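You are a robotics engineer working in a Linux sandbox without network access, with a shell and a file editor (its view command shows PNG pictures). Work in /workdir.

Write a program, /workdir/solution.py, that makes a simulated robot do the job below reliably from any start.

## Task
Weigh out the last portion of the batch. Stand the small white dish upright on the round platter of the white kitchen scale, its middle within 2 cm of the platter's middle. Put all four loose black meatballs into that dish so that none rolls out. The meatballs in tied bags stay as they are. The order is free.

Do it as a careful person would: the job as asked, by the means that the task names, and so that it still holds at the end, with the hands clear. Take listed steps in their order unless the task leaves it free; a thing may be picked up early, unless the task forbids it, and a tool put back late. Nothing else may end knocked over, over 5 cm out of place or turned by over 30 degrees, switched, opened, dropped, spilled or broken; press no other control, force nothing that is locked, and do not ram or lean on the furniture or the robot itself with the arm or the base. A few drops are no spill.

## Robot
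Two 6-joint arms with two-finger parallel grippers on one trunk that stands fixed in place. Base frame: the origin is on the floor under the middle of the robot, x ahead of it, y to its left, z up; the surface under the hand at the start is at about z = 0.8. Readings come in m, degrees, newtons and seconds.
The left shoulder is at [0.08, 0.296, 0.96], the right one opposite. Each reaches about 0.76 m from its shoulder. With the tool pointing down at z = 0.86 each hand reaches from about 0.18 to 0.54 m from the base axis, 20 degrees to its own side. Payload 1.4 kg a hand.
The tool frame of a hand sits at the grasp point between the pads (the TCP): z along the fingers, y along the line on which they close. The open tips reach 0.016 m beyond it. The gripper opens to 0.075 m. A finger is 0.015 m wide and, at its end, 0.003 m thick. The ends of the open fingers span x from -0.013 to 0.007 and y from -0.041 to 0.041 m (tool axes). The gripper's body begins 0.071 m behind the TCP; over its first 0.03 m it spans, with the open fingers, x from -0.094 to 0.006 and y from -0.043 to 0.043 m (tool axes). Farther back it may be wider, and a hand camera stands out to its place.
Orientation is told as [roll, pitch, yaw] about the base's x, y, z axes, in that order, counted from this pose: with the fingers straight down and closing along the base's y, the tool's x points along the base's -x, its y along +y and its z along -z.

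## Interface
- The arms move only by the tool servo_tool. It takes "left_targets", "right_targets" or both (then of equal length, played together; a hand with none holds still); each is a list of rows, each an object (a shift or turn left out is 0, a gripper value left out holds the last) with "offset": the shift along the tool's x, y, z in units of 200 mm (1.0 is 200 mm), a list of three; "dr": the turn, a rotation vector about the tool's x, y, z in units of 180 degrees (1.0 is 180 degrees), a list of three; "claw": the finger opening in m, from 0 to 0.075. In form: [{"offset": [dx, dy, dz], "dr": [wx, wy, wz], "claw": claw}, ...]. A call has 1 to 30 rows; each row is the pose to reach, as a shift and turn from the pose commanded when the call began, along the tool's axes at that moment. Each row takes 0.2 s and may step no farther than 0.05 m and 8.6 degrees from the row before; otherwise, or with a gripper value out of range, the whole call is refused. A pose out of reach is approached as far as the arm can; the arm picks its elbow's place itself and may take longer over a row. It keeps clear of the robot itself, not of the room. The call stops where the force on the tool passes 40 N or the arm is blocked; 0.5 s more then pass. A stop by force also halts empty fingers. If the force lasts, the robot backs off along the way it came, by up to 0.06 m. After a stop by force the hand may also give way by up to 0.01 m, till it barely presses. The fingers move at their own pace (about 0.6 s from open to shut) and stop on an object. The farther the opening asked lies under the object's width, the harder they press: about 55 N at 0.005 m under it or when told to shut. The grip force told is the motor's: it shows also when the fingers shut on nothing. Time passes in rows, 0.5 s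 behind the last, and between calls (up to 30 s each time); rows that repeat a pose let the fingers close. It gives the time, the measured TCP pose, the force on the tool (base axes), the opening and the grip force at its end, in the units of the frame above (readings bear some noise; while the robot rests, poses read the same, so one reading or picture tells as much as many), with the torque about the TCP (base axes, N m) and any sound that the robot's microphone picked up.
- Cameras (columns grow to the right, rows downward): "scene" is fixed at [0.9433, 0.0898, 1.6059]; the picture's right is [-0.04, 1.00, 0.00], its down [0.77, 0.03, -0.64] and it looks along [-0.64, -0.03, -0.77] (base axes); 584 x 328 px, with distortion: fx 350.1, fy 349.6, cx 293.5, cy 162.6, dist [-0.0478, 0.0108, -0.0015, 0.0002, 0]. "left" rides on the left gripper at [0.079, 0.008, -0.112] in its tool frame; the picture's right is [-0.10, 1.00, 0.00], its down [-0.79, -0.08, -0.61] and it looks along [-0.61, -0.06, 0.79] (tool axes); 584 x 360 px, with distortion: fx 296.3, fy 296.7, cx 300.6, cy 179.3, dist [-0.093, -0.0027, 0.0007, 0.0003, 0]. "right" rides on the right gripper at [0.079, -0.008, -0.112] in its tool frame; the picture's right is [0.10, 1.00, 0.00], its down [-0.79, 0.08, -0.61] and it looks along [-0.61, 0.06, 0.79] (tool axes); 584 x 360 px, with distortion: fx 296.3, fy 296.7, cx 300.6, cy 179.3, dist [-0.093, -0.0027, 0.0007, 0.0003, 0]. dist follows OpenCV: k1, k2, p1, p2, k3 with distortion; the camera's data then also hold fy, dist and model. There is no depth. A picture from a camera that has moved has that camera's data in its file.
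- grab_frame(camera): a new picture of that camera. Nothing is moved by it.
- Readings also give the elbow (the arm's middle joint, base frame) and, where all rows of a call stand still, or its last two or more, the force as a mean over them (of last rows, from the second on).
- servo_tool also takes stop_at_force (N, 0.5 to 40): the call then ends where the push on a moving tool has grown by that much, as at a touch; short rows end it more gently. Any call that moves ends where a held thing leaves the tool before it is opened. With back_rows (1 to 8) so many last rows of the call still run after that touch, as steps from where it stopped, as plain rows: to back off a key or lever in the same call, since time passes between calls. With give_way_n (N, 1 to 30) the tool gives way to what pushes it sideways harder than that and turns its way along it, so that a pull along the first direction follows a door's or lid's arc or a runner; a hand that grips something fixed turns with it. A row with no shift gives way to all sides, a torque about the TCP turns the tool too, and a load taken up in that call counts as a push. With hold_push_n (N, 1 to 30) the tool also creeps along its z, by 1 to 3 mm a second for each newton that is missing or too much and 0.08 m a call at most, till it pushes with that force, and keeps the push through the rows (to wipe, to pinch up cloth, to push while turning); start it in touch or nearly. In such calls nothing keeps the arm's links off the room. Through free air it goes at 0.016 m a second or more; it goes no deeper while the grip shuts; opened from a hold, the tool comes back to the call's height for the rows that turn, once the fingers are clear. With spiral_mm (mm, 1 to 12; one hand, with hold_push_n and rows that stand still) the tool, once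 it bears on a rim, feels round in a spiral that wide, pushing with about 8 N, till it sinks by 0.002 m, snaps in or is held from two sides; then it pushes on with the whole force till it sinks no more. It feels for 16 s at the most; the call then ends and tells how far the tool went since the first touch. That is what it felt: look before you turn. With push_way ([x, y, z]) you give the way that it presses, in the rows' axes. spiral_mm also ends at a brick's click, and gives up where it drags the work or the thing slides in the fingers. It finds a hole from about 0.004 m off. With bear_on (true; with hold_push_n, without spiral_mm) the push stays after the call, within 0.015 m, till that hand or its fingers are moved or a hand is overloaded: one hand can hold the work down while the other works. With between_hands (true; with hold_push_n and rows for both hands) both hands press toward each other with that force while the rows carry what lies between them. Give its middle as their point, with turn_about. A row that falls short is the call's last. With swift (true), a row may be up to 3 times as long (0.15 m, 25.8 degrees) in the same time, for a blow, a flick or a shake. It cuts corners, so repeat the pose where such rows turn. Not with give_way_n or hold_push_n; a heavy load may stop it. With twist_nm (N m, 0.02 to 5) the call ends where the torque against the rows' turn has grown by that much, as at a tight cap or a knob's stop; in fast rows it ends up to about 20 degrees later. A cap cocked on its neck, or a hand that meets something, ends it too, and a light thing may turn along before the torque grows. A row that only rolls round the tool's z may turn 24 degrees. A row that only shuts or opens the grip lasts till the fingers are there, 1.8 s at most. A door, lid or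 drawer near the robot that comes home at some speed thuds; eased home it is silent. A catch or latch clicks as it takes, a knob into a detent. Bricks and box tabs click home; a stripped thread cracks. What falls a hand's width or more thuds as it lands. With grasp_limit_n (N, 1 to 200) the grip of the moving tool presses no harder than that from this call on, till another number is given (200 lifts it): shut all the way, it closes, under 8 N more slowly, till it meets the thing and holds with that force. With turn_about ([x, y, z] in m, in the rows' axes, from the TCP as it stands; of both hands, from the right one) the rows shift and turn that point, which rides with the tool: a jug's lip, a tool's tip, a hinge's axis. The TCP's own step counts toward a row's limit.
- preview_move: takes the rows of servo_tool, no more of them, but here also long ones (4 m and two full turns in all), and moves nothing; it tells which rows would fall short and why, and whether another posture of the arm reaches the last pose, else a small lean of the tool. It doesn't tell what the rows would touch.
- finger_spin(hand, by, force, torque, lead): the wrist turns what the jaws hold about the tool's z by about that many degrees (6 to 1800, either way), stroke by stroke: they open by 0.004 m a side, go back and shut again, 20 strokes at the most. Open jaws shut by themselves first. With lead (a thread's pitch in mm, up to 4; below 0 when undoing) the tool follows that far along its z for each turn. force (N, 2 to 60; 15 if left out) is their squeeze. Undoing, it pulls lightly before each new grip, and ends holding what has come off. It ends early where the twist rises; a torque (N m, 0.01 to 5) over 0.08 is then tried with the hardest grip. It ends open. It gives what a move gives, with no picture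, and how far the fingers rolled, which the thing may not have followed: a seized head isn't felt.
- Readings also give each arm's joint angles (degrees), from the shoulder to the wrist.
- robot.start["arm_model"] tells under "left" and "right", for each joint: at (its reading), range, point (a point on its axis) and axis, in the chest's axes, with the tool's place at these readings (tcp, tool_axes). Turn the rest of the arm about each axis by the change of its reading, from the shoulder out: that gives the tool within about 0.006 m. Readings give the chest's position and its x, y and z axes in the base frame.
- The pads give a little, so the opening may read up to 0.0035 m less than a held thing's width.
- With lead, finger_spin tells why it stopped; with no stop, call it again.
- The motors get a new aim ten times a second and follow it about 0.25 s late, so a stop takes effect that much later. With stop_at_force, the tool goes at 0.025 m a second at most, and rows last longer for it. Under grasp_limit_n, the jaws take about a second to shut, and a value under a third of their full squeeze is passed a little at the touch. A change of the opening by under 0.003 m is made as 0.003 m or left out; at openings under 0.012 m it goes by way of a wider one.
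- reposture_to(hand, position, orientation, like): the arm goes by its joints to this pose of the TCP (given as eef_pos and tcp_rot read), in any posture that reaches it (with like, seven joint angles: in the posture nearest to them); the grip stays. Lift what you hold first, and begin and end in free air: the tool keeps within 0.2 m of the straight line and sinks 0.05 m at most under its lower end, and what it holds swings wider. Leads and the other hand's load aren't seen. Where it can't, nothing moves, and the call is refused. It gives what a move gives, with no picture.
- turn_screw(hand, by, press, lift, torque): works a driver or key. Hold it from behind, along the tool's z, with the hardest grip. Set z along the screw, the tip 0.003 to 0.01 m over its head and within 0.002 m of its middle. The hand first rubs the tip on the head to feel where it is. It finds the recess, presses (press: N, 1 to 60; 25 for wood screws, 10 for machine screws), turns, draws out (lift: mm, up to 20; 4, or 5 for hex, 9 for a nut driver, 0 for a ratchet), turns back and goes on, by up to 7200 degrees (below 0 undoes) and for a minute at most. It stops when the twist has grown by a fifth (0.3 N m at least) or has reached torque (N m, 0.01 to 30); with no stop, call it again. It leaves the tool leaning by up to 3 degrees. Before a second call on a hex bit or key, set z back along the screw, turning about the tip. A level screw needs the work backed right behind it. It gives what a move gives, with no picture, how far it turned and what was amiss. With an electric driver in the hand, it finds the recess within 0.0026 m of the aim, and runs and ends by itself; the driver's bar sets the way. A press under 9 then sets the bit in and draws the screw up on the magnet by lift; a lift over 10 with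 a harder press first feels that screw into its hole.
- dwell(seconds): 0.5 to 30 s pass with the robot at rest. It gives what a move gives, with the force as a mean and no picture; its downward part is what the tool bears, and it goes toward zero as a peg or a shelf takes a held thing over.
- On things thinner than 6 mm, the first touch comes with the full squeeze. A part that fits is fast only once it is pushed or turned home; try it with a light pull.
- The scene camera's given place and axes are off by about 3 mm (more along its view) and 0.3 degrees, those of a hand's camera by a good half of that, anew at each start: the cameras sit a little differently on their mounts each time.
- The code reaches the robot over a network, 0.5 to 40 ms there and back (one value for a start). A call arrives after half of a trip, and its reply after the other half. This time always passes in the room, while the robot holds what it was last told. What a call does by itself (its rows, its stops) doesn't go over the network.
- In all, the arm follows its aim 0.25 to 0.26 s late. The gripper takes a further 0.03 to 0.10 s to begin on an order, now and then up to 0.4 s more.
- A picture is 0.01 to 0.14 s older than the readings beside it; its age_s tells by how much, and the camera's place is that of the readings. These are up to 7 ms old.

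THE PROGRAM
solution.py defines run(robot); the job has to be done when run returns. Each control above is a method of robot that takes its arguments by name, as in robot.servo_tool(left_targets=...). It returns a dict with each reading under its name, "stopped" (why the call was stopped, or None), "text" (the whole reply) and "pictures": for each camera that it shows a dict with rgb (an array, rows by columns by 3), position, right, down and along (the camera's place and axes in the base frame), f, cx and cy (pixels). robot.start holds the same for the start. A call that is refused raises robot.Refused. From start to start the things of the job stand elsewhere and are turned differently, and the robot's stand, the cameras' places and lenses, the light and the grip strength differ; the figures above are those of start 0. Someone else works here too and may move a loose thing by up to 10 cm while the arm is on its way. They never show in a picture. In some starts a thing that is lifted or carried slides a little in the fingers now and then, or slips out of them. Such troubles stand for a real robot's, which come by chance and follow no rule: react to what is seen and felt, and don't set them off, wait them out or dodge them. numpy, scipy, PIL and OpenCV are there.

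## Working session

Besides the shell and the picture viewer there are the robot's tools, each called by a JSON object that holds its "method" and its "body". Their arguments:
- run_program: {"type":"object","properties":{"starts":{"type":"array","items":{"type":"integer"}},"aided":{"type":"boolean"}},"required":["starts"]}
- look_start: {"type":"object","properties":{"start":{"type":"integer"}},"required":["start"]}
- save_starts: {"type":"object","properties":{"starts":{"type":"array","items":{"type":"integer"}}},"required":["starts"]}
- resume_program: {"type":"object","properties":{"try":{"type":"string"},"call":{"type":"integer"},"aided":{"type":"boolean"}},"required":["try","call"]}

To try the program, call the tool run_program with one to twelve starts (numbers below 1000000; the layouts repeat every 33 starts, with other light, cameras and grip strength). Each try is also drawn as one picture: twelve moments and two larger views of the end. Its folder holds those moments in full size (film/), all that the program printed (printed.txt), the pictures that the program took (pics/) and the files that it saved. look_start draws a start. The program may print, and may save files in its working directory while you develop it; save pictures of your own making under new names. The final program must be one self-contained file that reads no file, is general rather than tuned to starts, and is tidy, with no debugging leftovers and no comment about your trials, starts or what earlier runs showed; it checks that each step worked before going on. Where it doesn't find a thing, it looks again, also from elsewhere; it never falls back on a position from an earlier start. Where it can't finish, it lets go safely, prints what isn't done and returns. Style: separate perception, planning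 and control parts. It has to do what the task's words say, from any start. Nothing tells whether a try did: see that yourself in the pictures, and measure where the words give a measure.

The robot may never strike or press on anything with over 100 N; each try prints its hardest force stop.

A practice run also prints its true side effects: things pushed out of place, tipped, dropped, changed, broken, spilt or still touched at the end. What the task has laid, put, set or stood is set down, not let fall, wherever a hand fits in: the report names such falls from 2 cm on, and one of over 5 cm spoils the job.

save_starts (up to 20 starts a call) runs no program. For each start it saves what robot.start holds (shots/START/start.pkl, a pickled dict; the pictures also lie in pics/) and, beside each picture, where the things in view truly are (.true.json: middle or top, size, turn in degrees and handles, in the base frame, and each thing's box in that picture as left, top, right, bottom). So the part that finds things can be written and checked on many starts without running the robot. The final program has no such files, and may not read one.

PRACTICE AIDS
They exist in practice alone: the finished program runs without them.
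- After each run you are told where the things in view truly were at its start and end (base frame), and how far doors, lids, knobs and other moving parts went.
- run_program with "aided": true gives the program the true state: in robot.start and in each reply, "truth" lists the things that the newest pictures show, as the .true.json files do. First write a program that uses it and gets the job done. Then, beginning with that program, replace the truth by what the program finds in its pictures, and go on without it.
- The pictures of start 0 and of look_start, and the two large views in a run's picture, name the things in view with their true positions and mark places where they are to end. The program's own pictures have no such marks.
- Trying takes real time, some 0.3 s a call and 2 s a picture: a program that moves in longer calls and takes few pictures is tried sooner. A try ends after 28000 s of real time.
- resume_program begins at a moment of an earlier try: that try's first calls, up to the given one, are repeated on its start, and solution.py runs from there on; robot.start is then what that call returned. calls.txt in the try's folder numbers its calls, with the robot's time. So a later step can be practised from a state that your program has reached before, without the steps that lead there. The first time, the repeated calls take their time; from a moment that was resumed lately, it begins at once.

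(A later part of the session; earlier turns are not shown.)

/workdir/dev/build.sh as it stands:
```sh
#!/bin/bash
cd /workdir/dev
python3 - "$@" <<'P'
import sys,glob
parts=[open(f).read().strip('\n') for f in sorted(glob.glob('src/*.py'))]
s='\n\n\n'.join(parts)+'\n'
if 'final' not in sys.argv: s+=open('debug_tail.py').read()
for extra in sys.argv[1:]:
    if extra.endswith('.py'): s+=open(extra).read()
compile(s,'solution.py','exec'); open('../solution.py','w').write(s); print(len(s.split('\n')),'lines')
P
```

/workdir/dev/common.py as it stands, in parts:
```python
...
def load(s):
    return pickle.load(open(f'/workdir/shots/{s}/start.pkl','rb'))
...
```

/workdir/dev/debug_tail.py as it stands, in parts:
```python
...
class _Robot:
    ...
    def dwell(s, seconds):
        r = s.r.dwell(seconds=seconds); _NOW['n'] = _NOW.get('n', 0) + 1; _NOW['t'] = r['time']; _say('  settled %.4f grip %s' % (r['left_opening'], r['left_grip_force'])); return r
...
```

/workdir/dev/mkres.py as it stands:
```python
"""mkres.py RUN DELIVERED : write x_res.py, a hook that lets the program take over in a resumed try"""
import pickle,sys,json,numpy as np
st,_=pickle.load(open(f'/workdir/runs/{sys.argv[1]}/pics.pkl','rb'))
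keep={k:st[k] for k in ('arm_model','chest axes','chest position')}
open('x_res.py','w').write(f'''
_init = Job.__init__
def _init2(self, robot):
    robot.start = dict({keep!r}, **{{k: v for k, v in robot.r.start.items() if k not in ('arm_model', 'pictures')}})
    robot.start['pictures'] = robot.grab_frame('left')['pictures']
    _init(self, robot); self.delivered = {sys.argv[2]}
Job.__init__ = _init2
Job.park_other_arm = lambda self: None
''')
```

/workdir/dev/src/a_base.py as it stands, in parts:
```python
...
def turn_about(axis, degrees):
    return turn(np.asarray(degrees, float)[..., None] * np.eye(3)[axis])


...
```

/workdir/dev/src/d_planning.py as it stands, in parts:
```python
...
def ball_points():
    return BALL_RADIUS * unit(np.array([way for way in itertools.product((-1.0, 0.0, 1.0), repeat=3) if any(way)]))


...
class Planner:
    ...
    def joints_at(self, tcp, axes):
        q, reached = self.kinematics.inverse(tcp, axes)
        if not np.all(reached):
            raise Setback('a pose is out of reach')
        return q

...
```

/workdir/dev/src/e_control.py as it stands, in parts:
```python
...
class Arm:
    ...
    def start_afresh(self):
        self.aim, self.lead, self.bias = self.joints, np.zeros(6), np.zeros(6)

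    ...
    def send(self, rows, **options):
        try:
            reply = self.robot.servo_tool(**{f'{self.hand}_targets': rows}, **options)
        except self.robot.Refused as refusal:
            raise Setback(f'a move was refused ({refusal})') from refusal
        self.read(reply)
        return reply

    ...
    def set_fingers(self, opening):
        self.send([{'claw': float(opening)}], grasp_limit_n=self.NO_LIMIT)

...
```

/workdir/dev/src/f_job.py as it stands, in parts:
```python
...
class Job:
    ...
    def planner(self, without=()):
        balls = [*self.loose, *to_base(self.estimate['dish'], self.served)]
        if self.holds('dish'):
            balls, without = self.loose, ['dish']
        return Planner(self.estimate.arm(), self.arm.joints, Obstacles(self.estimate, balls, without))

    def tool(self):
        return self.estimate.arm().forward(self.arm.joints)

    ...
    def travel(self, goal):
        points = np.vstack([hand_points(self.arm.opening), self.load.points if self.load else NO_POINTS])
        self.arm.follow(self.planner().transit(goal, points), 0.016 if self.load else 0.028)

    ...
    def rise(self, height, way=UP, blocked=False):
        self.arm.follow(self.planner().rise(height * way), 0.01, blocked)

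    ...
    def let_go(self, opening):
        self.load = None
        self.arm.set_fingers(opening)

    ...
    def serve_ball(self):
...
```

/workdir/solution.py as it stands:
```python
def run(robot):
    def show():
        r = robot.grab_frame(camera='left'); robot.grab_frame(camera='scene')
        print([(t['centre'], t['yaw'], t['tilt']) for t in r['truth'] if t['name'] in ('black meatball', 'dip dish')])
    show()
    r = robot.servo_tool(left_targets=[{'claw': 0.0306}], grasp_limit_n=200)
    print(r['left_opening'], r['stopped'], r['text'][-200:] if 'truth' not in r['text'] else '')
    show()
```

{"method": "resume_program", "body": {"try": "057_start32", "call": 142, "aided": true}}

```text
start 32: the program ran to its end; ended at 195 s after 5 calls; force stops 0; side effects: none; picture: runs/083_start32/film.png
truly, at the start (base frame, m): dip dish middle [0.344, 0.16, 0.815], turned 142.0 degrees; scale platter middle [0.465, -0.08, 0.834], turned -90.0 degrees; black meatball middle [0.546, 0.17, 0.814], turned -14.0 degrees; black meatball middle [0.575, 0.115, 0.814], turned -173.0 degrees; black meatball middle [0.539, 0.229, 0.814], turned 145.0 degrees; black meatball middle [0.588, 0.226, 0.815], turned -56.0 degrees; light key middle [0.349, -0.136, 0.828], slid to -0.0 (shut 0.0, open 0.001); tare key middle [0.349, -0.114, 0.828], slid to -0.0 (shut 0.0, open 0.001); power key middle [0.349, -0.092, 0.828], slid to -0.0 (shut 0.0, open 0.001); kitchen scale middle [0.43, -0.08, 0.816], turned -90.0 degrees; tied meatball bag middle [0.662, -0.267, 0.839], turned -90.0 degrees; zip bag of flour middle [0.543, -0.53, 0.828], turned -76.0 degrees; zip bag of flour middle [0.551, -0.536, 0.82], turned -83.0 degrees; zip bag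 of flour middle [0.559, -0.542, 0.812], turned -93.0 degrees; pack of plastic bags middle [0.669, -0.413, 0.811], turned -92.0 degrees; zip bag of flour middle [0.567, -0.546, 0.804], turned -86.0 degrees
truly, at the end (base frame, m): dip dish middle [0.469, -0.083, 0.853], turned 54.0 degrees; scale platter middle [0.465, -0.08, 0.834], turned -90.0 degrees; black meatball middle [0.477, -0.067, 0.86], turned 41.0 degrees; black meatball middle [0.461, -0.103, 0.858], turned 130.0 degrees; black meatball middle [0.484, -0.091, 0.859], turned -61.0 degrees; kitchen scale middle [0.43, -0.08, 0.816], turned -90.0 degrees; power key middle [0.349, -0.092, 0.828], slid to -0.0 (shut 0.0, open 0.001); tare key middle [0.349, -0.114, 0.828], slid to -0.0 (shut 0.0, open 0.001); light key middle [0.349, -0.136, 0.828], slid to -0.0 (shut 0.0, open 0.001); open plastic bag middle [0.703, -0.13, 0.833]; black meatball middle [0.546, 0.17, 0.814], turned -14.0 degrees; tied meatball bag middle [0.662, -0.267, 0.839], turned -90.0 degrees; steel tray middle [0.659, 0.18, 0.824], turned -93.0 degrees; tied meatball bag middle [0.734, -0.266, 0.835], turned -93.0 degrees; zip bag of flour middle [0.543, -0.53, 0.828], turned -76.0 degrees; zip bag of flour middle [0.551, -0.536, 0.82], turned -83.0 degrees
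truly, parts that move: light key slides from 0 (shut) to 1 (open) mm: -0 at the start, -0 to -0 on the way, -0 at the end; tare key slides from 0 (shut) to 1 (open) mm: -0 at the start, -0 to -0 on the way, -0 at the end; power key slides from 0 (shut) to 1 (open) mm: -0 at the start, -0 to -0 on the way, -0 at the end
[([0.469, -0.083, 0.853], 54.0, 0), ([0.546, 0.17, 0.814], -14.0, 0), ([0.461, -0.103, 0.858], 130.0, 49), ([0.476, -0.066, 0.868], 41.0, 20), ([0.484, -0.091, 0.859], -61.0, 47)]
0.0307 None _elbow: [0.0791, -0.309, 1.224]
left joints allow a turn about the tool's z of: [50.0, -30.0]
chest position: [-0.0001, -0.0001, 0.9601]
chest axes: [[1.0, 0.0, 0.0], [0.0, 1.0, 0.0], [0.0, 0.0, 1.0]]
[([0.469, -0.083, 0.853], 54.0, 0), ([0.477, -0.067, 0.86], 41.0, 14), ([0.461, -0.103, 0.858], 130.0, 49), ([0.484, -0.091, 0.859], -61.0, 46), ([0.546, 0.17, 0.814], -14.0, 0)]
```

```bash
cd /workdir/dev && python3 mkres.py 057_start32 2 && python3 - <<'E'
import pickle
st,P=pickle.load(open('/workdir/runs/057_start32/pics.pkl','rb'))
p=P[26]
open('/workdir/dev/x_res.py','a').write(f'''
_jr = Job.run
def _run2(self):
    if self.eyes.robot.r.start['time'] > 190:
        self.arm.send([{{'offset': [0, 0, -0.05 * k / 3]}} for k in range(1, 4)]); self.arm.set_fingers(0.031)
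        self.arm.send([{{'offset': [0, 0, -0.25 * k / 6]}} for k in range(1, 7)]); self.arm.start_afresh(); self.delivered = 3
    else:
        E = self.estimate; E.state = np.array({p['state'].tolist()!r}); E.cov = np.array({p['cov'].tolist()!r}); E.known = {{'scale', 'tray', 'dish'}}
        self.served = np.array([[.016, -.008, .021], [-.006, -.02, .021]])
        self.load = Load('ball', ball_points() + BALL_GRIP, BALL_GRIP, UP, np.array([.537, .229, .814]))
        self.serve_ball()
    _jr(self)
Job.run = _run2
''')
E
./build.sh x_res.py
```

```text
1474 lines
```

{"method": "resume_program", "body": {"try": "057_start32", "call": 142, "aided": true}}

```text
start 32: the program ran to its end; ended at 254 s after 48 calls; force stops 0; side effects: meatball was pushed out of place; picture: runs/084_start32/film.png
truly, at the start (base frame, m): dip dish middle [0.344, 0.16, 0.815], turned 142.0 degrees; scale platter middle [0.465, -0.08, 0.834], turned -90.0 degrees; black meatball middle [0.546, 0.17, 0.814], turned -14.0 degrees; black meatball middle [0.575, 0.115, 0.814], turned -173.0 degrees; black meatball middle [0.539, 0.229, 0.814], turned 145.0 degrees; black meatball middle [0.588, 0.226, 0.815], turned -56.0 degrees; light key middle [0.349, -0.136, 0.828], slid to -0.0 (shut 0.0, open 0.001); tare key middle [0.349, -0.114, 0.828], slid to -0.0 (shut 0.0, open 0.001); power key middle [0.349, -0.092, 0.828], slid to -0.0 (shut 0.0, open 0.001); kitchen scale middle [0.43, -0.08, 0.816], turned -90.0 degrees; tied meatball bag middle [0.662, -0.267, 0.839], turned -90.0 degrees; zip bag of flour middle [0.543, -0.53, 0.828], turned -76.0 degrees; zip bag of flour middle [0.551, -0.536, 0.82], turned -83.0 degrees; zip bag of flour middle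 [0.559, -0.542, 0.812], turned -93.0 degrees; pack of plastic bags middle [0.669, -0.413, 0.811], turned -92.0 degrees; zip bag of flour middle [0.567, -0.546, 0.804], turned -86.0 degrees
truly, at the end (base frame, m): dip dish middle [0.467, -0.08, 0.853], turned 55.0 degrees; scale platter middle [0.465, -0.08, 0.834], turned -90.0 degrees; black meatball middle [0.481, -0.065, 0.859], turned 50.0 degrees; black meatball middle [0.46, -0.101, 0.858], turned 130.0 degrees; black meatball middle [0.483, -0.089, 0.859], turned -58.0 degrees; black meatball middle [0.454, -0.074, 0.859], turned -23.0 degrees; power key middle [0.349, -0.092, 0.828], slid to -0.0 (shut 0.0, open 0.001); light key middle [0.349, -0.136, 0.828], slid to -0.0 (shut 0.0, open 0.001); kitchen scale middle [0.43, -0.08, 0.816], turned -90.0 degrees; tare key middle [0.349, -0.114, 0.828], slid to -0.0 (shut 0.0, open 0.001); zip bag of flour middle [0.543, -0.53, 0.828], turned -76.0 degrees; zip bag of flour middle [0.551, -0.536, 0.82], turned -83.0 degrees; zip bag of flour middle [0.559, -0.542, 0.812], turned -93.0 degrees; steel tray middle [0.659, 0.18, 0.824], turned -93.0 degrees; zip bag of flour middle [0.567, -0.546, 0.804], turned -86.0 degrees; pack of plastic bags middle [0.669, -0.413, 0.811], turned -92.0 degrees
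truly, parts that move: light key slides from 0 (shut) to 1 (open) mm: -0 at the start, -0 to -0 on the way, -0 at the end; tare key slides from 0 (shut) to 1 (open) mm: -0 at the start, -0 to -0 on the way, -0 at the end; power key slides from 0 (shut) to 1 (open) mm: -0 at the start, -0 to -0 on the way, -0 at the end
Done: the dish stands on the platter with all the meatballs.
```

{"method": "resume_program", "body": {"try": "057_start32", "call": 136, "aided": true}}

```text
start 32: the program ran to its end; ended at 264 s after 64 calls; force stops 0; side effects: none; picture: runs/085_start32/film.png
truly, at the start (base frame, m): dip dish middle [0.344, 0.16, 0.815], turned 142.0 degrees; scale platter middle [0.465, -0.08, 0.834], turned -90.0 degrees; black meatball middle [0.546, 0.17, 0.814], turned -14.0 degrees; black meatball middle [0.575, 0.115, 0.814], turned -173.0 degrees; black meatball middle [0.539, 0.229, 0.814], turned 145.0 degrees; black meatball middle [0.588, 0.226, 0.815], turned -56.0 degrees; light key middle [0.349, -0.136, 0.828], slid to -0.0 (shut 0.0, open 0.001); tare key middle [0.349, -0.114, 0.828], slid to -0.0 (shut 0.0, open 0.001); power key middle [0.349, -0.092, 0.828], slid to -0.0 (shut 0.0, open 0.001); kitchen scale middle [0.43, -0.08, 0.816], turned -90.0 degrees; tied meatball bag middle [0.662, -0.267, 0.839], turned -90.0 degrees; zip bag of flour middle [0.543, -0.53, 0.828], turned -76.0 degrees; zip bag of flour middle [0.551, -0.536, 0.82], turned -83.0 degrees; zip bag of flour middle [0.559, -0.542, 0.812], turned -93.0 degrees; pack of plastic bags middle [0.669, -0.413, 0.811], turned -92.0 degrees; zip bag of flour middle [0.567, -0.546, 0.804], turned -86.0 degrees
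truly, at the end (base frame, m): dip dish middle [0.469, -0.082, 0.853], turned 55.0 degrees; scale platter middle [0.465, -0.08, 0.834], turned -90.0 degrees; black meatball middle [0.48, -0.066, 0.86], turned -122.0 degrees; black meatball middle [0.461, -0.103, 0.858], turned 130.0 degrees; black meatball middle [0.453, -0.075, 0.859], turned 123.0 degrees; black meatball middle [0.485, -0.092, 0.859], turned -56.0 degrees; light key middle [0.349, -0.136, 0.828], slid to -0.0 (shut 0.0, open 0.001); power key middle [0.349, -0.092, 0.828], slid to -0.0 (shut 0.0, open 0.001); kitchen scale middle [0.43, -0.08, 0.816], turned -90.0 degrees; tare key middle [0.349, -0.114, 0.828], slid to -0.0 (shut 0.0, open 0.001); zip bag of flour middle [0.543, -0.53, 0.828], turned -76.0 degrees; zip bag of flour middle [0.551, -0.536, 0.82], turned -83.0 degrees; zip bag of flour middle [0.559, -0.542, 0.812], turned -93.0 degrees; steel tray middle [0.659, 0.18, 0.824], turned -93.0 degrees; pack of plastic bags middle [0.669, -0.413, 0.811], turned -92.0 degrees
truly, parts that move: light key slides from 0 (shut) to 1 (open) mm: -0 at the start, -0 to -0 on the way, -0 at the end; tare key slides from 0 (shut) to 1 (open) mm: -0 at the start, -0 to -0 on the way, -0 at the end; power key slides from 0 (shut) to 1 (open) mm: -0 at the start, -0 to -0 on the way, -0 at the end
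Done: the dish stands on the platter with all the meatballs.
```

```bash
cd /workdir/dev && python3 mkres.py 057_start32 3 && cat >> x_res.py <<'E'
_jr = Job.run
def _run2(self):
    self.arm.set_fingers(0.031)
    self.arm.send([{'offset': [0, 0, -0.25 * k / 6]} for k in range(1, 7)]); self.arm.start_afresh()
    _jr(self)
Job.run = _run2
E
./build.sh x_res.py; cat ../runs/057_start32/calls.txt | sed -n 137,143p | cut -c1-80
```

```text
1467 lines
137 189.2 s servo_tool
138 189.2 s grab_frame
139 191.7 s servo_tool
140 191.7 s grab_frame
141 193.1 s servo_tool
142 194.3 s servo_tool
143 195.2 s servo_tool
```

{"method": "resume_program", "body": {"try": "057_start32", "call": 139, "aided": true}}

```text
start 32: the program ran to its end; ended at 277 s after 76 calls; force stops 0; side effects: meatball was pushed out of place; picture: runs/086_start32/film.png
truly, at the start (base frame, m): dip dish middle [0.344, 0.16, 0.815], turned 142.0 degrees; scale platter middle [0.465, -0.08, 0.834], turned -90.0 degrees; black meatball middle [0.546, 0.17, 0.814], turned -14.0 degrees; black meatball middle [0.575, 0.115, 0.814], turned -173.0 degrees; black meatball middle [0.539, 0.229, 0.814], turned 145.0 degrees; black meatball middle [0.588, 0.226, 0.815], turned -56.0 degrees; light key middle [0.349, -0.136, 0.828], slid to -0.0 (shut 0.0, open 0.001); tare key middle [0.349, -0.114, 0.828], slid to -0.0 (shut 0.0, open 0.001); power key middle [0.349, -0.092, 0.828], slid to -0.0 (shut 0.0, open 0.001); kitchen scale middle [0.43, -0.08, 0.816], turned -90.0 degrees; tied meatball bag middle [0.662, -0.267, 0.839], turned -90.0 degrees; zip bag of flour middle [0.543, -0.53, 0.828], turned -76.0 degrees; zip bag of flour middle [0.551, -0.536, 0.82],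 turned -83.0 degrees; zip bag of flour middle [0.559, -0.542, 0.812], turned -93.0 degrees; pack of plastic bags middle [0.669, -0.413, 0.811], turned -92.0 degrees; zip bag of flour middle [0.567, -0.546, 0.804], turned -86.0 degrees
truly, at the end (base frame, m): dip dish middle [0.469, -0.083, 0.853], turned 54.0 degrees; scale platter middle [0.465, -0.08, 0.834], turned -90.0 degrees; black meatball middle [0.476, -0.066, 0.858], turned 40.0 degrees; black meatball middle [0.461, -0.103, 0.858], turned 129.0 degrees; black meatball middle [0.484, -0.092, 0.859], turned -58.0 degrees; black meatball middle [0.45, -0.079, 0.859], turned 11.0 degrees; light key middle [0.349, -0.136, 0.828], slid to -0.0 (shut 0.0, open 0.001); power key middle [0.349, -0.092, 0.828], slid to -0.0 (shut 0.0, open 0.001); kitchen scale middle [0.43, -0.08, 0.816], turned -90.0 degrees; tare key middle [0.349, -0.114, 0.828], slid to -0.0 (shut 0.0, open 0.001); zip bag of flour middle [0.543, -0.53, 0.828], turned -76.0 degrees; zip bag of flour middle [0.551, -0.536, 0.82], turned -83.0 degrees; zip bag of flour middle [0.559, -0.542, 0.812], turned -93.0 degrees; zip bag of flour middle [0.567, -0.546, 0.804], turned -86.0 degrees; steel tray middle [0.659, 0.18, 0.824], turned -93.0 degrees; pack of plastic bags middle [0.669, -0.413, 0.811], turned -92.0 degrees
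truly, parts that move: light key slides from 0 (shut) to 1 (open) mm: -0 at the start, -0 to -0 on the way, -0 at the end; tare key slides from 0 (shut) to 1 (open) mm: -0 at the start, -0 to -0 on the way, -0 at the end; power key slides from 0 (shut) to 1 (open) mm: -0 at the start, -0 to -0 on the way, -0 at the end
Done: the dish stands on the platter with all the meatballs.
```

```bash
cd /workdir && cat > solution.py <<'E'
def run(robot):
    robot.dwell(seconds=1.0)
E
grep -n "== \|plan take_ball" runs/070_start7/dbg.txt | cut -c1-90 | sed -n 4,40p; cat runs/070_start7/calls.txt | awk '$1>100 && $1<200 {printf "%s:%s%s ", $1,$2,substr($4,1,1)}'
```

```text
39:  34.2 == survey call 25
46:  38.3 == take_ball call 29
47:  38.3   plan take_ball at [585.6 226.  814.5] off [-4.3 -0.2  8.2] tilt 15 lean 0 open
51:  43.0   plan take_ball at [585.3 226.  814.5] off [-4.3 -0.2  8.2] tilt 15 lean 0 open
84:  77.2 == serve_ball call 62
96:  92.6 == survey call 70
103:  96.9 == take_ball call 74
104:  96.9   plan take_ball at [572.6 114.5 814.5] off [-1.2  6.1  6.8] tilt 30 lean 0 ope
108: 102.3   plan take_ball at [571.7 114.5 814.5] off [-1.1  6.1  6.8] tilt 30 lean 0 ope
135: 130.8 == serve_ball call 101
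149: 149.5 == survey call 111
156: 154.4 == take_ball call 115
157: 154.4   plan take_ball at [544.2 168.5 814.5] off [-3.1  1.4  8.6] tilt 9 lean 0 open
161: 158.6   plan take_ball at [542.6 169.9 814.4] off [-3.1  1.4  8.6] tilt 9 lean 0 open
200: 198.1 == serve_ball call 154
212: 214.1 == survey call 162
219: 218.4 == take_ball call 166
220: 218.4   plan take_ball at [537.9 227.5 814.5] off [-2.9 -0.1  8.7] tilt 6 lean 0 open
224: 222.7   plan take_ball at [536.4 228.  814.4] off [-2.9 -0.1  8.7] tilt 6 lean 0 open
251: 248.7 == serve_ball call 193
263: 264.2 == survey call 201
101:130.8s 102:139.1s 103:140.1d 104:141.1d 105:141.2g 106:143.5s 107:143.5g 108:145.1s 109:146.2s 110:147.1s 111:149.5s 112:153.4s 113:154.4s 114:154.4g 115:154.4g 116:156.0s 117:158.6s 118:158.7g 119:160.0s 120:161.9s 121:161.9g 122:163.5s 123:164.6s 124:165.6s 125:166.8s 126:168.0s 127:169.1d 128:170.8s 129:172.1s 130:172.8s 131:173.8d 132:174.8d 133:175.9d 134:176.9d 135:177.9d 136:178.9d 137:180.0d 138:180.9s 139:182.1s 140:183.4s 141:184.4d 142:185.4d 143:186.4d 144:187.5d 145:188.5d 146:189.5d 147:190.5d 148:191.5s 149:192.2s 150:193.1s 151:194.2d 152:195.2d 153:196.2d 154:198.1s 155:205.8s 156:205.8g 157:208.2s 158:208.2g 159:209.7s 160:210.9s 161:211.8s 162:214.1s 163:217.3s 164:218.4s 165:218.4g 166:218.5g 167:220.2s 168:222.7s 169:222.7g 170:224.3s 171:226.3s 172:226.3g 173:227.8s 174:229.0s 175:229.8s 176:231.1s 177:231.8s 178:232.8d 179:234.0s 180:234.8s 181:235.5s 182:236.5d 183:237.5s 184:238.2s 185:239.4s 186:240.5d 187:241.5d 188:242.5d 189:243.5d 190:244.5d 191:245.6d 192:246.6d 193:248.7s 194:255.7s 195:255.8g 196:258.1s 197:258.1g 198:259.6s 199:260.7s 
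```

{"method": "resume_program", "body": {"try": "070_start7", "call": 155, "aided": true}}

```text
start 7: the program ran to its end; ended at 207 s after 1 calls; force stops 0; side effects: meatball is still touched; picture: runs/087_start7/film.png
truly, at the start (base frame, m): dip dish middle [0.35, 0.117, 0.815], turned -142.0 degrees; scale platter middle [0.465, -0.08, 0.834], turned -90.0 degrees; black meatball middle [0.546, 0.17, 0.814], turned -14.0 degrees; black meatball middle [0.575, 0.115, 0.814], turned -173.0 degrees; black meatball middle [0.539, 0.229, 0.814], turned 145.0 degrees; black meatball middle [0.588, 0.226, 0.815], turned -56.0 degrees; power key middle [0.349, -0.092, 0.828], slid to -0.0 (shut 0.0, open 0.001); tare key middle [0.349, -0.114, 0.828], slid to -0.0 (shut 0.0, open 0.001); light key middle [0.349, -0.136, 0.828], slid to -0.0 (shut 0.0, open 0.001); kitchen scale middle [0.43, -0.08, 0.816], turned -90.0 degrees; steel tray middle [0.659, 0.18, 0.825], turned -93.0 degrees
truly, at the end (base frame, m): dip dish middle [0.466, -0.084, 0.853], turned -95.0 degrees; scale platter middle [0.465, -0.08, 0.834], turned -90.0 degrees; black meatball middle [0.455, -0.075, 0.929], turned 67.0 degrees; black meatball middle [0.456, -0.094, 0.859], turned 144.0 degrees; black meatball middle [0.538, 0.229, 0.814], turned 145.0 degrees; black meatball middle [0.483, -0.097, 0.859], turned -126.0 degrees; kitchen scale middle [0.43, -0.08, 0.816], turned -90.0 degrees; power key middle [0.349, -0.092, 0.828], slid to -0.0 (shut 0.0, open 0.001); tare key middle [0.349, -0.114, 0.828], slid to -0.0 (shut 0.0, open 0.001); light key middle [0.349, -0.136, 0.828], slid to -0.0 (shut 0.0, open 0.001); open plastic bag middle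 [0.703, -0.13, 0.833]; tied meatball bag middle [0.662, -0.267, 0.839], turned -90.0 degrees; zip bag of flour middle [0.543, -0.53, 0.828], turned -76.0 degrees; steel tray middle [0.659, 0.18, 0.824], turned -93.0 degrees; tied meatball bag middle [0.734, -0.266, 0.835], turned -93.0 degrees; zip bag of flour middle [0.551, -0.536, 0.82], turned -83.0 degrees
truly, parts that move: power key slides from 0 (shut) to 1 (open) mm: -0 at the start, -0 to -0 on the way, -0 at the end; tare key slides from 0 (shut) to 1 (open) mm: -0 at the start, -0 to -0 on the way, -0 at the end; light key slides from 0 (shut) to 1 (open) mm: -0 at the start, -0 to -0 on the way, -0 at the end
```

{"method": "resume_program", "body": {"try": "070_start7", "call": 194, "aided": true}}

```text
start 7: the program ran to its end; ended at 257 s after 1 calls; force stops 0; side effects: meatball is still touched; picture: runs/088_start7/film.png
truly, at the start (base frame, m): dip dish middle [0.35, 0.117, 0.815], turned -142.0 degrees; scale platter middle [0.465, -0.08, 0.834], turned -90.0 degrees; black meatball middle [0.546, 0.17, 0.814], turned -14.0 degrees; black meatball middle [0.575, 0.115, 0.814], turned -173.0 degrees; black meatball middle [0.539, 0.229, 0.814], turned 145.0 degrees; black meatball middle [0.588, 0.226, 0.815], turned -56.0 degrees; power key middle [0.349, -0.092, 0.828], slid to -0.0 (shut 0.0, open 0.001); tare key middle [0.349, -0.114, 0.828], slid to -0.0 (shut 0.0, open 0.001); light key middle [0.349, -0.136, 0.828], slid to -0.0 (shut 0.0, open 0.001); kitchen scale middle [0.43, -0.08, 0.816], turned -90.0 degrees; steel tray middle [0.659, 0.18, 0.825], turned -93.0 degrees
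truly, at the end (base frame, m): dip dish middle [0.466, -0.083, 0.853], turned -95.0 degrees; scale platter middle [0.465, -0.08, 0.834], turned -90.0 degrees; black meatball middle [0.481, -0.073, 0.859], turned 45.0 degrees; black meatball middle [0.456, -0.094, 0.859], turned 144.0 degrees; black meatball middle [0.447, -0.051, 0.935], turned 103.0 degrees; black meatball middle [0.481, -0.098, 0.859], turned -122.0 degrees; kitchen scale middle [0.43, -0.08, 0.816], turned -90.0 degrees; power key middle [0.349, -0.092, 0.828], slid to -0.0 (shut 0.0, open 0.001); tare key middle [0.349, -0.114, 0.828], slid to -0.0 (shut 0.0, open 0.001); light key middle [0.349, -0.136, 0.828], slid to -0.0 (shut 0.0, open 0.001); open plastic bag middle [0.703, -0.13, 0.833]; tied meatball bag middle [0.662, -0.267, 0.839], turned -90.0 degrees; steel tray middle [0.659, 0.18, 0.824], turned -93.0 degrees; zip bag of flour middle [0.543, -0.53, 0.828], turned -76.0 degrees; zip bag of flour middle [0.551, -0.536, 0.82], turned -83.0 degrees; zip bag of flour middle [0.559, -0.542, 0.812], turned -93.0 degrees
truly, parts that move: power key slides from 0 (shut) to 1 (open) mm: -0 at the start, -0 to -0 on the way, -0 at the end; tare key slides from 0 (shut) to 1 (open) mm: -0 at the start, -0 to -0 on the way, -0 at the end; light key slides from 0 (shut) to 1 (open) mm: -0 at the start, -0 to -0 on the way, -0 at the end
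```

```bash
cd /workdir/dev && python3 mkres.py 057_start32 2 && python3 - <<'E'
import pickle
st,P=pickle.load(open('/workdir/runs/057_start32/pics.pkl','rb'))
p=P[28]
open('/workdir/dev/x_res.py','a').write(f'''
_jr = Job.run
def _run2(self):
    E = self.estimate; E.state = np.array({p['state'].tolist()!r}); E.cov = np.array({p['cov'].tolist()!r}); E.known = {{'scale', 'tray', 'dish'}}
    self.served = np.array([[.016, -.008, .021], [-.006, -.02, .021]])
    self.load = Load('ball', ball_points() + BALL_GRIP, BALL_GRIP, UP, np.array([.537, .229, .814]))
    if self.eyes.robot.r.start['time'] > 193:
        self.rise(0.03)
        tcp, axes = self.tool()
        self.travel(self.planner().joints_at(tcp + [0, -0.006, -0.012], turn_about(2, -40) @ axes))
        self.let_go(0.031); self.delivered = 3; self.rise(0.04)
    else:
        self.serve_ball()
    _jr(self)
Job.run = _run2
''')
E
./build.sh x_res.py
```

```text
1476 lines
```

{"method": "resume_program", "body": {"try": "057_start32", "call": 142, "aided": true}}

```text
start 32: the program crashed; ended at 196 s after 2 calls; force stops 0; side effects: meatball is still touched; picture: runs/089_start32/film.png
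truly, at the start (base frame, m): dip dish middle [0.344, 0.16, 0.815], turned 142.0 degrees; scale platter middle [0.465, -0.08, 0.834], turned -90.0 degrees; black meatball middle [0.546, 0.17, 0.814], turned -14.0 degrees; black meatball middle [0.575, 0.115, 0.814], turned -173.0 degrees; black meatball middle [0.539, 0.229, 0.814], turned 145.0 degrees; black meatball middle [0.588, 0.226, 0.815], turned -56.0 degrees; light key middle [0.349, -0.136, 0.828], slid to -0.0 (shut 0.0, open 0.001); tare key middle [0.349, -0.114, 0.828], slid to -0.0 (shut 0.0, open 0.001); power key middle [0.349, -0.092, 0.828], slid to -0.0 (shut 0.0, open 0.001); kitchen scale middle [0.43, -0.08, 0.816], turned -90.0 degrees; tied meatball bag middle [0.662, -0.267, 0.839], turned -90.0 degrees; zip bag of flour middle [0.543, -0.53, 0.828], turned -76.0 degrees; zip bag of flour middle [0.551, -0.536, 0.82], turned -83.0 degrees; zip bag of flour middle [0.559, -0.542, 0.812], turned -93.0 degrees; pack of plastic bags middle [0.669, -0.413, 0.811], turned -92.0 degrees; zip bag of flour middle [0.567, -0.546, 0.804], turned -86.0 degrees
truly, at the end (base frame, m): dip dish middle [0.469, -0.083, 0.853], turned 54.0 degrees; scale platter middle [0.465, -0.08, 0.834], turned -90.0 degrees; black meatball middle [0.546, 0.17, 0.814], turned -14.0 degrees; black meatball middle [0.461, -0.103, 0.858], turned 130.0 degrees; black meatball middle [0.475, -0.065, 0.885], turned 41.0 degrees; black meatball middle [0.484, -0.091, 0.859], turned -61.0 degrees; kitchen scale middle [0.43, -0.08, 0.816], turned -90.0 degrees; power key middle [0.349, -0.092, 0.828], slid to -0.0 (shut 0.0, open 0.001); tare key middle [0.349, -0.114, 0.828], slid to -0.0 (shut 0.0, open 0.001);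 light key middle [0.349, -0.136, 0.828], slid to -0.0 (shut 0.0, open 0.001); open plastic bag middle [0.703, -0.13, 0.833]; tied meatball bag middle [0.662, -0.267, 0.839], turned -90.0 degrees; steel tray middle [0.659, 0.18, 0.824], turned -93.0 degrees; tied meatball bag middle [0.734, -0.266, 0.835], turned -93.0 degrees; zip bag of flour middle [0.543, -0.53, 0.828], turned -76.0 degrees; zip bag of flour middle [0.551, -0.536, 0.82], turned -83.0 degrees
truly, parts that move: light key slides from 0 (shut) to 1 (open) mm: -0 at the start, -0 to -0 on the way, -0 at the end; tare key slides from 0 (shut) to 1 (open) mm: -0 at the start, -0 to -0 on the way, -0 at the end; power key slides from 0 (shut) to 1 (open) mm: -0 at the start, -0 to -0 on the way, -0 at the end
Traceback (most recent call last):
  File "solution.py", line 1445, in run
    _run(_Robot(robot))
    ~~~~^^^^^^^^^^^^^^^
  File "solution.py", line 1366, in run
    Job(robot).run()
    ~~~~~~~~~~~~~~^^
  File "solution.py", line 1470, in _run2
    self.travel(self.planner().joints_at(tcp + [0, -0.006, -0.012], turn_about(2, -40) @ axes))
                ~~~~~~~~~~~~~~~~~~~~~~~~^^^^^^^^^^^^^^^^^^^^^^^^^^^^^^^^^^^^^^^^^^^^^^^^^^^^^^
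  File "solution.py", line 915, in joints_at
    raise Setback('a pose is out of reach')
<run_path>.Setback: a pose is out of reach
```

```bash
cd /workdir/dev; ls; ls src; wc -l src/*; cat build.sh; cat src/a_base.py
```

```text
an10.py
an4.py
an5.py
an6.py
an7.py
an8.py
an9.py
ba.pkl
ba.py
build.sh
cam.py
common.py
debug_tail.py
e1.py
e2.py
e3.py
e4.py
e5.py
e6.py
e7.py
errfit.py
g1.py
g2.py
g3.py
kin.py
mini.py
mkres.py
mot.py
plot.py
prep.pkl
prep.py
show.py
src
src_bak_045
src_bak_056
src_v1
src_v2
t_balls.py
t_box.py
t_box2.py
t_dish.py
t_disp.py
t_end.py
t_final.py
t_g2.py
t_grip.py
t_grip2.py
t_grip3.py
t_grip4.py
t_grip5.py
t_grip6.py
t_grip7.py
t_held.py
t_hist.py
t_inn.py
t_plan.py
t_poll.py
t_refit.py
t_search.py
t_seq.py
t_serve.py
t_sq.py
t_tilt.py
t_tour.py
v1.py
x_axes.py
x_grip.py
x_grip2.py
x_res.py
a_base.py
b_perception.py
c_eyes.py
d_planning.py
e_control.py
f_job.py
  209 src/a_base.py
  339 src/b_perception.py
  184 src/c_eyes.py
  210 src/d_planning.py
  116 src/e_control.py
  304 src/f_job.py
 1362 total
#!/bin/bash
cd /workdir/dev
python3 - "$@" <<'P'
import sys,glob
parts=[open(f).read().strip('\n') for f in sorted(glob.glob('src/*.py'))]
s='\n\n\n'.join(parts)+'\n'
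if 'final' not in sys.argv: s+=open('debug_tail.py').read()
for extra in sys.argv[1:]:
    if extra.endswith('.py'): s+=open(extra).read()
compile(s,'solution.py','exec'); open('../solution.py','w').write(s); print(len(s.split('\n')),'lines')
P
"""Stand the small dish on the scale's platter and set the four loose meatballs into it.

The left arm does the job and the right arm stays out of its way. The parts are:
  models      the shapes of the things and of the hand, and the arm's kinematics
  perception  finds the things in pictures and learns how far the arm's readings are off
  planning    picks reachable grips and paths that keep clear of the things
  control     moves an arm through the play of its joints
  job         looks, does the next step, checks it, and repeats
Lengths are in metres, joint angles in degrees, and places in the base frame.
"""
import copy
import itertools
from collections import namedtuple

import cv2
import numpy as np
from scipy import fft
from scipy.spatial.transform import Rotation

# ======================================================================== models

TABLE = 0.8
UP = np.array([0.0, 0.0, 1.0])
DOWN_POSE = np.diag([-1.0, 1.0, -1.0])
WORK_AREA = ((0.18, 0.98), (-0.45, 0.44))
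SIDE_LIMIT, SIDE_HEIGHT = 0.4, 0.94
PARKING = np.array([0.27, -0.4, 1.0])
NO_POINTS = np.zeros((0, 3))
SHOULDER = np.eye(6)[1]

BALL_COUNT = 4
BALL_RADIUS = 0.013
DISH_RADIUS, DISH_HEIGHT = 0.042, 0.03
DISH_WALL, DISH_FLOOR = 0.0025, 0.008
DISH_SECTION = np.array([(0, 0.0068), (0.0285, 0.0068), (0.0358, 0.0145), (0.0392, 0.022), (0.0408, 0.029)])
PLATTER_RADIUS, PLATTER_HEIGHT = 0.0697, 0.0378
SCALE_BOX, SCALE_OFFSET, SCALE_HEIGHT = (0.114, 0.08, 0.02), -0.035, 0.032
TRAY_BOX, TRAY_OPENING, TRAY_HEIGHT = (0.1628, 0.1113, 0.0415), (0.1502, 0.0977, 0.029), 0.048
TRAY_SECTION = np.array([(0, 0.046), (0.002, 0.0485), (0.014, 0.0485), (0.024, 0.005), (0.028, 0.0)])
TRAY_FLOOR = 0.0015

# A finger in the tool frame: z, x of its far edge, thickness. Its near face is flat.
FINGER = np.array([(0.016, -0.005, 0.0025), (0.0, -0.017, 0.0045), (-0.012, -0.026, 0.0065),
                   (-0.03, -0.039, 0.014), (-0.05, -0.062, 0.022), (-0.064, -0.094, 0.023)])
FINGER_FACE = 0.0065
FULLY_OPEN = 0.075

# Where a ball's centre and the dish's rim lie in the tool frame when they are held. The dish is
# pinched by the thin top of its wall alone, since the wall thickens to a wedge farther down.
BALL_GRIP, RIM_GRIP = np.array([-0.002, 0.0, 0.009]), np.array([-0.002, 0.0, 0.006])
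RIM_POINT, RIM_SLOPE = np.array([DISH_RADIUS - DISH_WALL / 2, 0.0, DISH_HEIGHT]), 10.0


def unit(v):
    return v / np.maximum(np.linalg.norm(v, axis=-1, keepdims=True), 1e-12)


def turn(rotvec):
    """Rotation matrices of rotation vectors in degrees."""
    rotvec = np.asarray(rotvec, float)
    matrices = Rotation.from_rotvec(np.radians(rotvec).reshape(-1, 3)).as_matrix()
    return matrices.reshape(rotvec.shape[:-1] + (3, 3))


def turn_about(axis, degrees):
    return turn(np.asarray(degrees, float)[..., None] * np.eye(3)[axis])


def rotvec_of(matrix):
    """Rotation vectors in radians."""
    return Rotation.from_matrix(matrix.reshape(-1, 3, 3)).as_rotvec().reshape(matrix.shape[:-1])


def tool_axes(heading, pitch, lean=0.0):
    """The tool's axes with the fingers swung forward by pitch and sideways by lean."""
    return turn_about(2, heading) @ turn_about(0, lean) @ turn_about(1, -np.asarray(pitch)) @ DOWN_POSE


def axes_of(pose):
    """A thing's pose is x, y, z of its foot, its tilt about x and y, and its yaw."""
    return turn([pose[3], pose[4], 0.0]) @ turn_about(2, pose[5])


def to_base(pose, points):
    return points @ axes_of(pose).T + pose[:3]


def to_local(pose, points):
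    return (points - pose[:3]) @ axes_of(pose)


def standing(x, y, z=TABLE, yaw=0.0):
    return np.array([x, y, z, 0.0, 0.0, yaw])


def box_distance(xy, box):
    """Signed distance from a rounded rectangle given as half length, half width, corner radius."""
    d = np.abs(xy[..., :2]) - (np.array(box[:2]) - box[2])
    return np.linalg.norm(np.maximum(d, 0), axis=-1) + np.minimum(d.max(-1), 0) - box[2]


def section_distance(a, b, section):
    """Distance of the points (a, b) from a polyline."""
    best = np.full(np.shape(a), np.inf)
    for start, step in zip(section[:-1], np.diff(section, axis=0)):
        da, db = a - start[0], b - start[1]
        t = np.clip((da * step[0] + db * step[1]) / (step @ step), 0, 1)
        best = np.minimum(best, np.hypot(da - t * step[0], db - t * step[1]))
    return best


def finger_points(opening, levels):
    """Points on both fingers in the tool frame, as [finger, level, point, xyz]."""
    far = np.interp(-levels, -FINGER[:, 0], FINGER[:, 1])
    thick = np.interp(-levels, -FINGER[:, 0], FINGER[:, 2])
    across = np.array([0, 0.5, 1, 0, 0.5, 1])
    outer = np.array([0, 0, 0, 1, 1, 0.8])
    x = FINGER_FACE + (far - FINGER_FACE)[:, None] * across
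    y = opening / 2 + thick[:, None] * outer
    finger = np.stack([x, y, np.broadcast_to(levels[:, None], x.shape)], -1)
    return np.stack([finger, finger * [1, -1, 1]])


def hand_points(opening):
    """Points on the fingers, the gripper's body and the camera with its stalk, in the tool frame."""
    body = [(x, y, z) for x in (-0.094, -0.044, 0.0065) for y in np.linspace(-0.055, 0.055, 7)
            for z in (-0.07, -0.09)]
    stalk = [(x, 0.005, -0.125) for x in np.linspace(-0.01, 0.07, 7)]
    camera = [(0.086 + x, 0.009 + y, -0.121 + z) for x in (-0.015, 0, 0.015) for y in (-0.015, 0.015)
              for z in (-0.015, 0, 0.015)]
    fingers = finger_points(opening, np.linspace(0.016, -0.064, 15)).reshape(-1, 3)
    return np.vstack([fingers, body, stalk, camera])


def arm_parts(kinematics, joints, opening):
    """The links, the gripper and the fingers of an arm, each as points of a convex body."""
    tcp, tool, _, knuckles = kinematics.chain(joints)
    corners = np.vstack([np.eye(3), -np.eye(3)])
    links = [np.vstack([a + 0.06 * corners, b + 0.06 * corners]) for a, b in zip(knuckles[:-1], knuckles[1:])]
    return links + [hand_points(opening) @ tool.T + tcp]


class Kinematics:
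    """An arm as its readings tell it. Every method takes one set of joint angles or a batch."""

    ELBOW_LEAST = 27.0
    HOME = np.array([0.0, 27.0, 93.0, 60.0, 90.0, 0.0])

    def __init__(self, start, hand):
        model = start['arm_model'][hand]
        chest, origin = np.array(start['chest axes'], float).T, np.array(start['chest position'])
        self.used = [i for i, axis in enumerate(model['axis']) if any(axis)]
        self.at = np.array(model['at'])[self.used]
        self.points = np.array(model['point'])[self.used] @ chest.T + origin
        self.axes = unit(np.array(model['axis'])[self.used] @ chest.T)
        self.tcp = chest @ np.array(model['tcp']) + origin
        self.tool = Rotation.from_matrix(chest @ np.array(model['tool_axes']).T).as_matrix()
        self.low, self.high = (np.array(model['range'], float)[self.used] + [4.0, -4.0]).T
        self.low[2] = self.ELBOW_LEAST

    def chain(self, q):
        """The TCP, the tool's axes, and each joint's axis and point."""
        turns = turn((q - self.at)[..., None] * self.axes)
        rot, shift, axes, points = np.eye(3), np.zeros(q.shape[:-1] + (3,)), [], []
        for i, point in enumerate(self.points):
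            points.append(rot @ point + shift)
            rot = rot @ turns[..., i, :, :]
            shift = points[-1] - rot @ point
            axes.append(rot @ self.axes[i])
        return rot @ self.tcp + shift, rot @ self.tool, np.stack(axes, -2), np.stack(points, -2)

    def forward(self, q):
        return self.chain(q)[:2]

    def inverse(self, position, axes, seed=None):
        """Joint angles for tool poses, and whether each pose is within reach."""
        q = np.broadcast_to(self.HOME if seed is None else seed, np.shape(position)[:-1] + (6,)).copy()
        for _ in range(40):
            tcp, tool, joint_axes, joint_points = self.chain(q)
            error = np.concatenate([position - tcp, 0.2 * rotvec_of(axes @ np.swapaxes(tool, -1, -2))], -1)
            reached = np.linalg.norm(error, axis=-1) < 2e-4
            if reached.all():
                break
            rows = np.concatenate([np.cross(joint_axes, tcp[..., None, :] - joint_points), 0.2 * joint_axes], -1)
            normal = rows @ np.swapaxes(rows, -1, -2) + 1e-5 * np.eye(6)
            step = np.degrees(np.linalg.solve(normal, rows @ error[..., None])[..., 0])
            step /= np.maximum(1, np.abs(step).max(-1, keepdims=True) / 20)
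            q = np.clip(q + step, self.low, self.high)
        return q, reached

    def at_ease(self, q):
        """Whether joint angles leave some travel for corrections."""
        margin = np.array([3.0, 3.0, 9.0, 3.0, 3.0, 6.0])
        return np.all((q > self.low + margin) & (q < self.high - margin), -1)

    def corrected(self, offsets, shift, twist):
        """The arm with offsets on its joints' readings, a shift of the whole and a twist of the tool."""
        arm = copy.copy(self)
        arm.at = self.at - offsets
        shift = shift + self.forward(self.HOME)[0] - arm.forward(self.HOME)[0]
        arm.points, arm.tcp, arm.tool = self.points + shift, self.tcp + shift, self.tool @ turn(twist)
        return arm

    def heading(self, position):
        """The direction from the shoulder to a place."""
        d = np.asarray(position) - self.points[0]
        return np.degrees(np.arctan2(d[..., 1], d[..., 0]))
```

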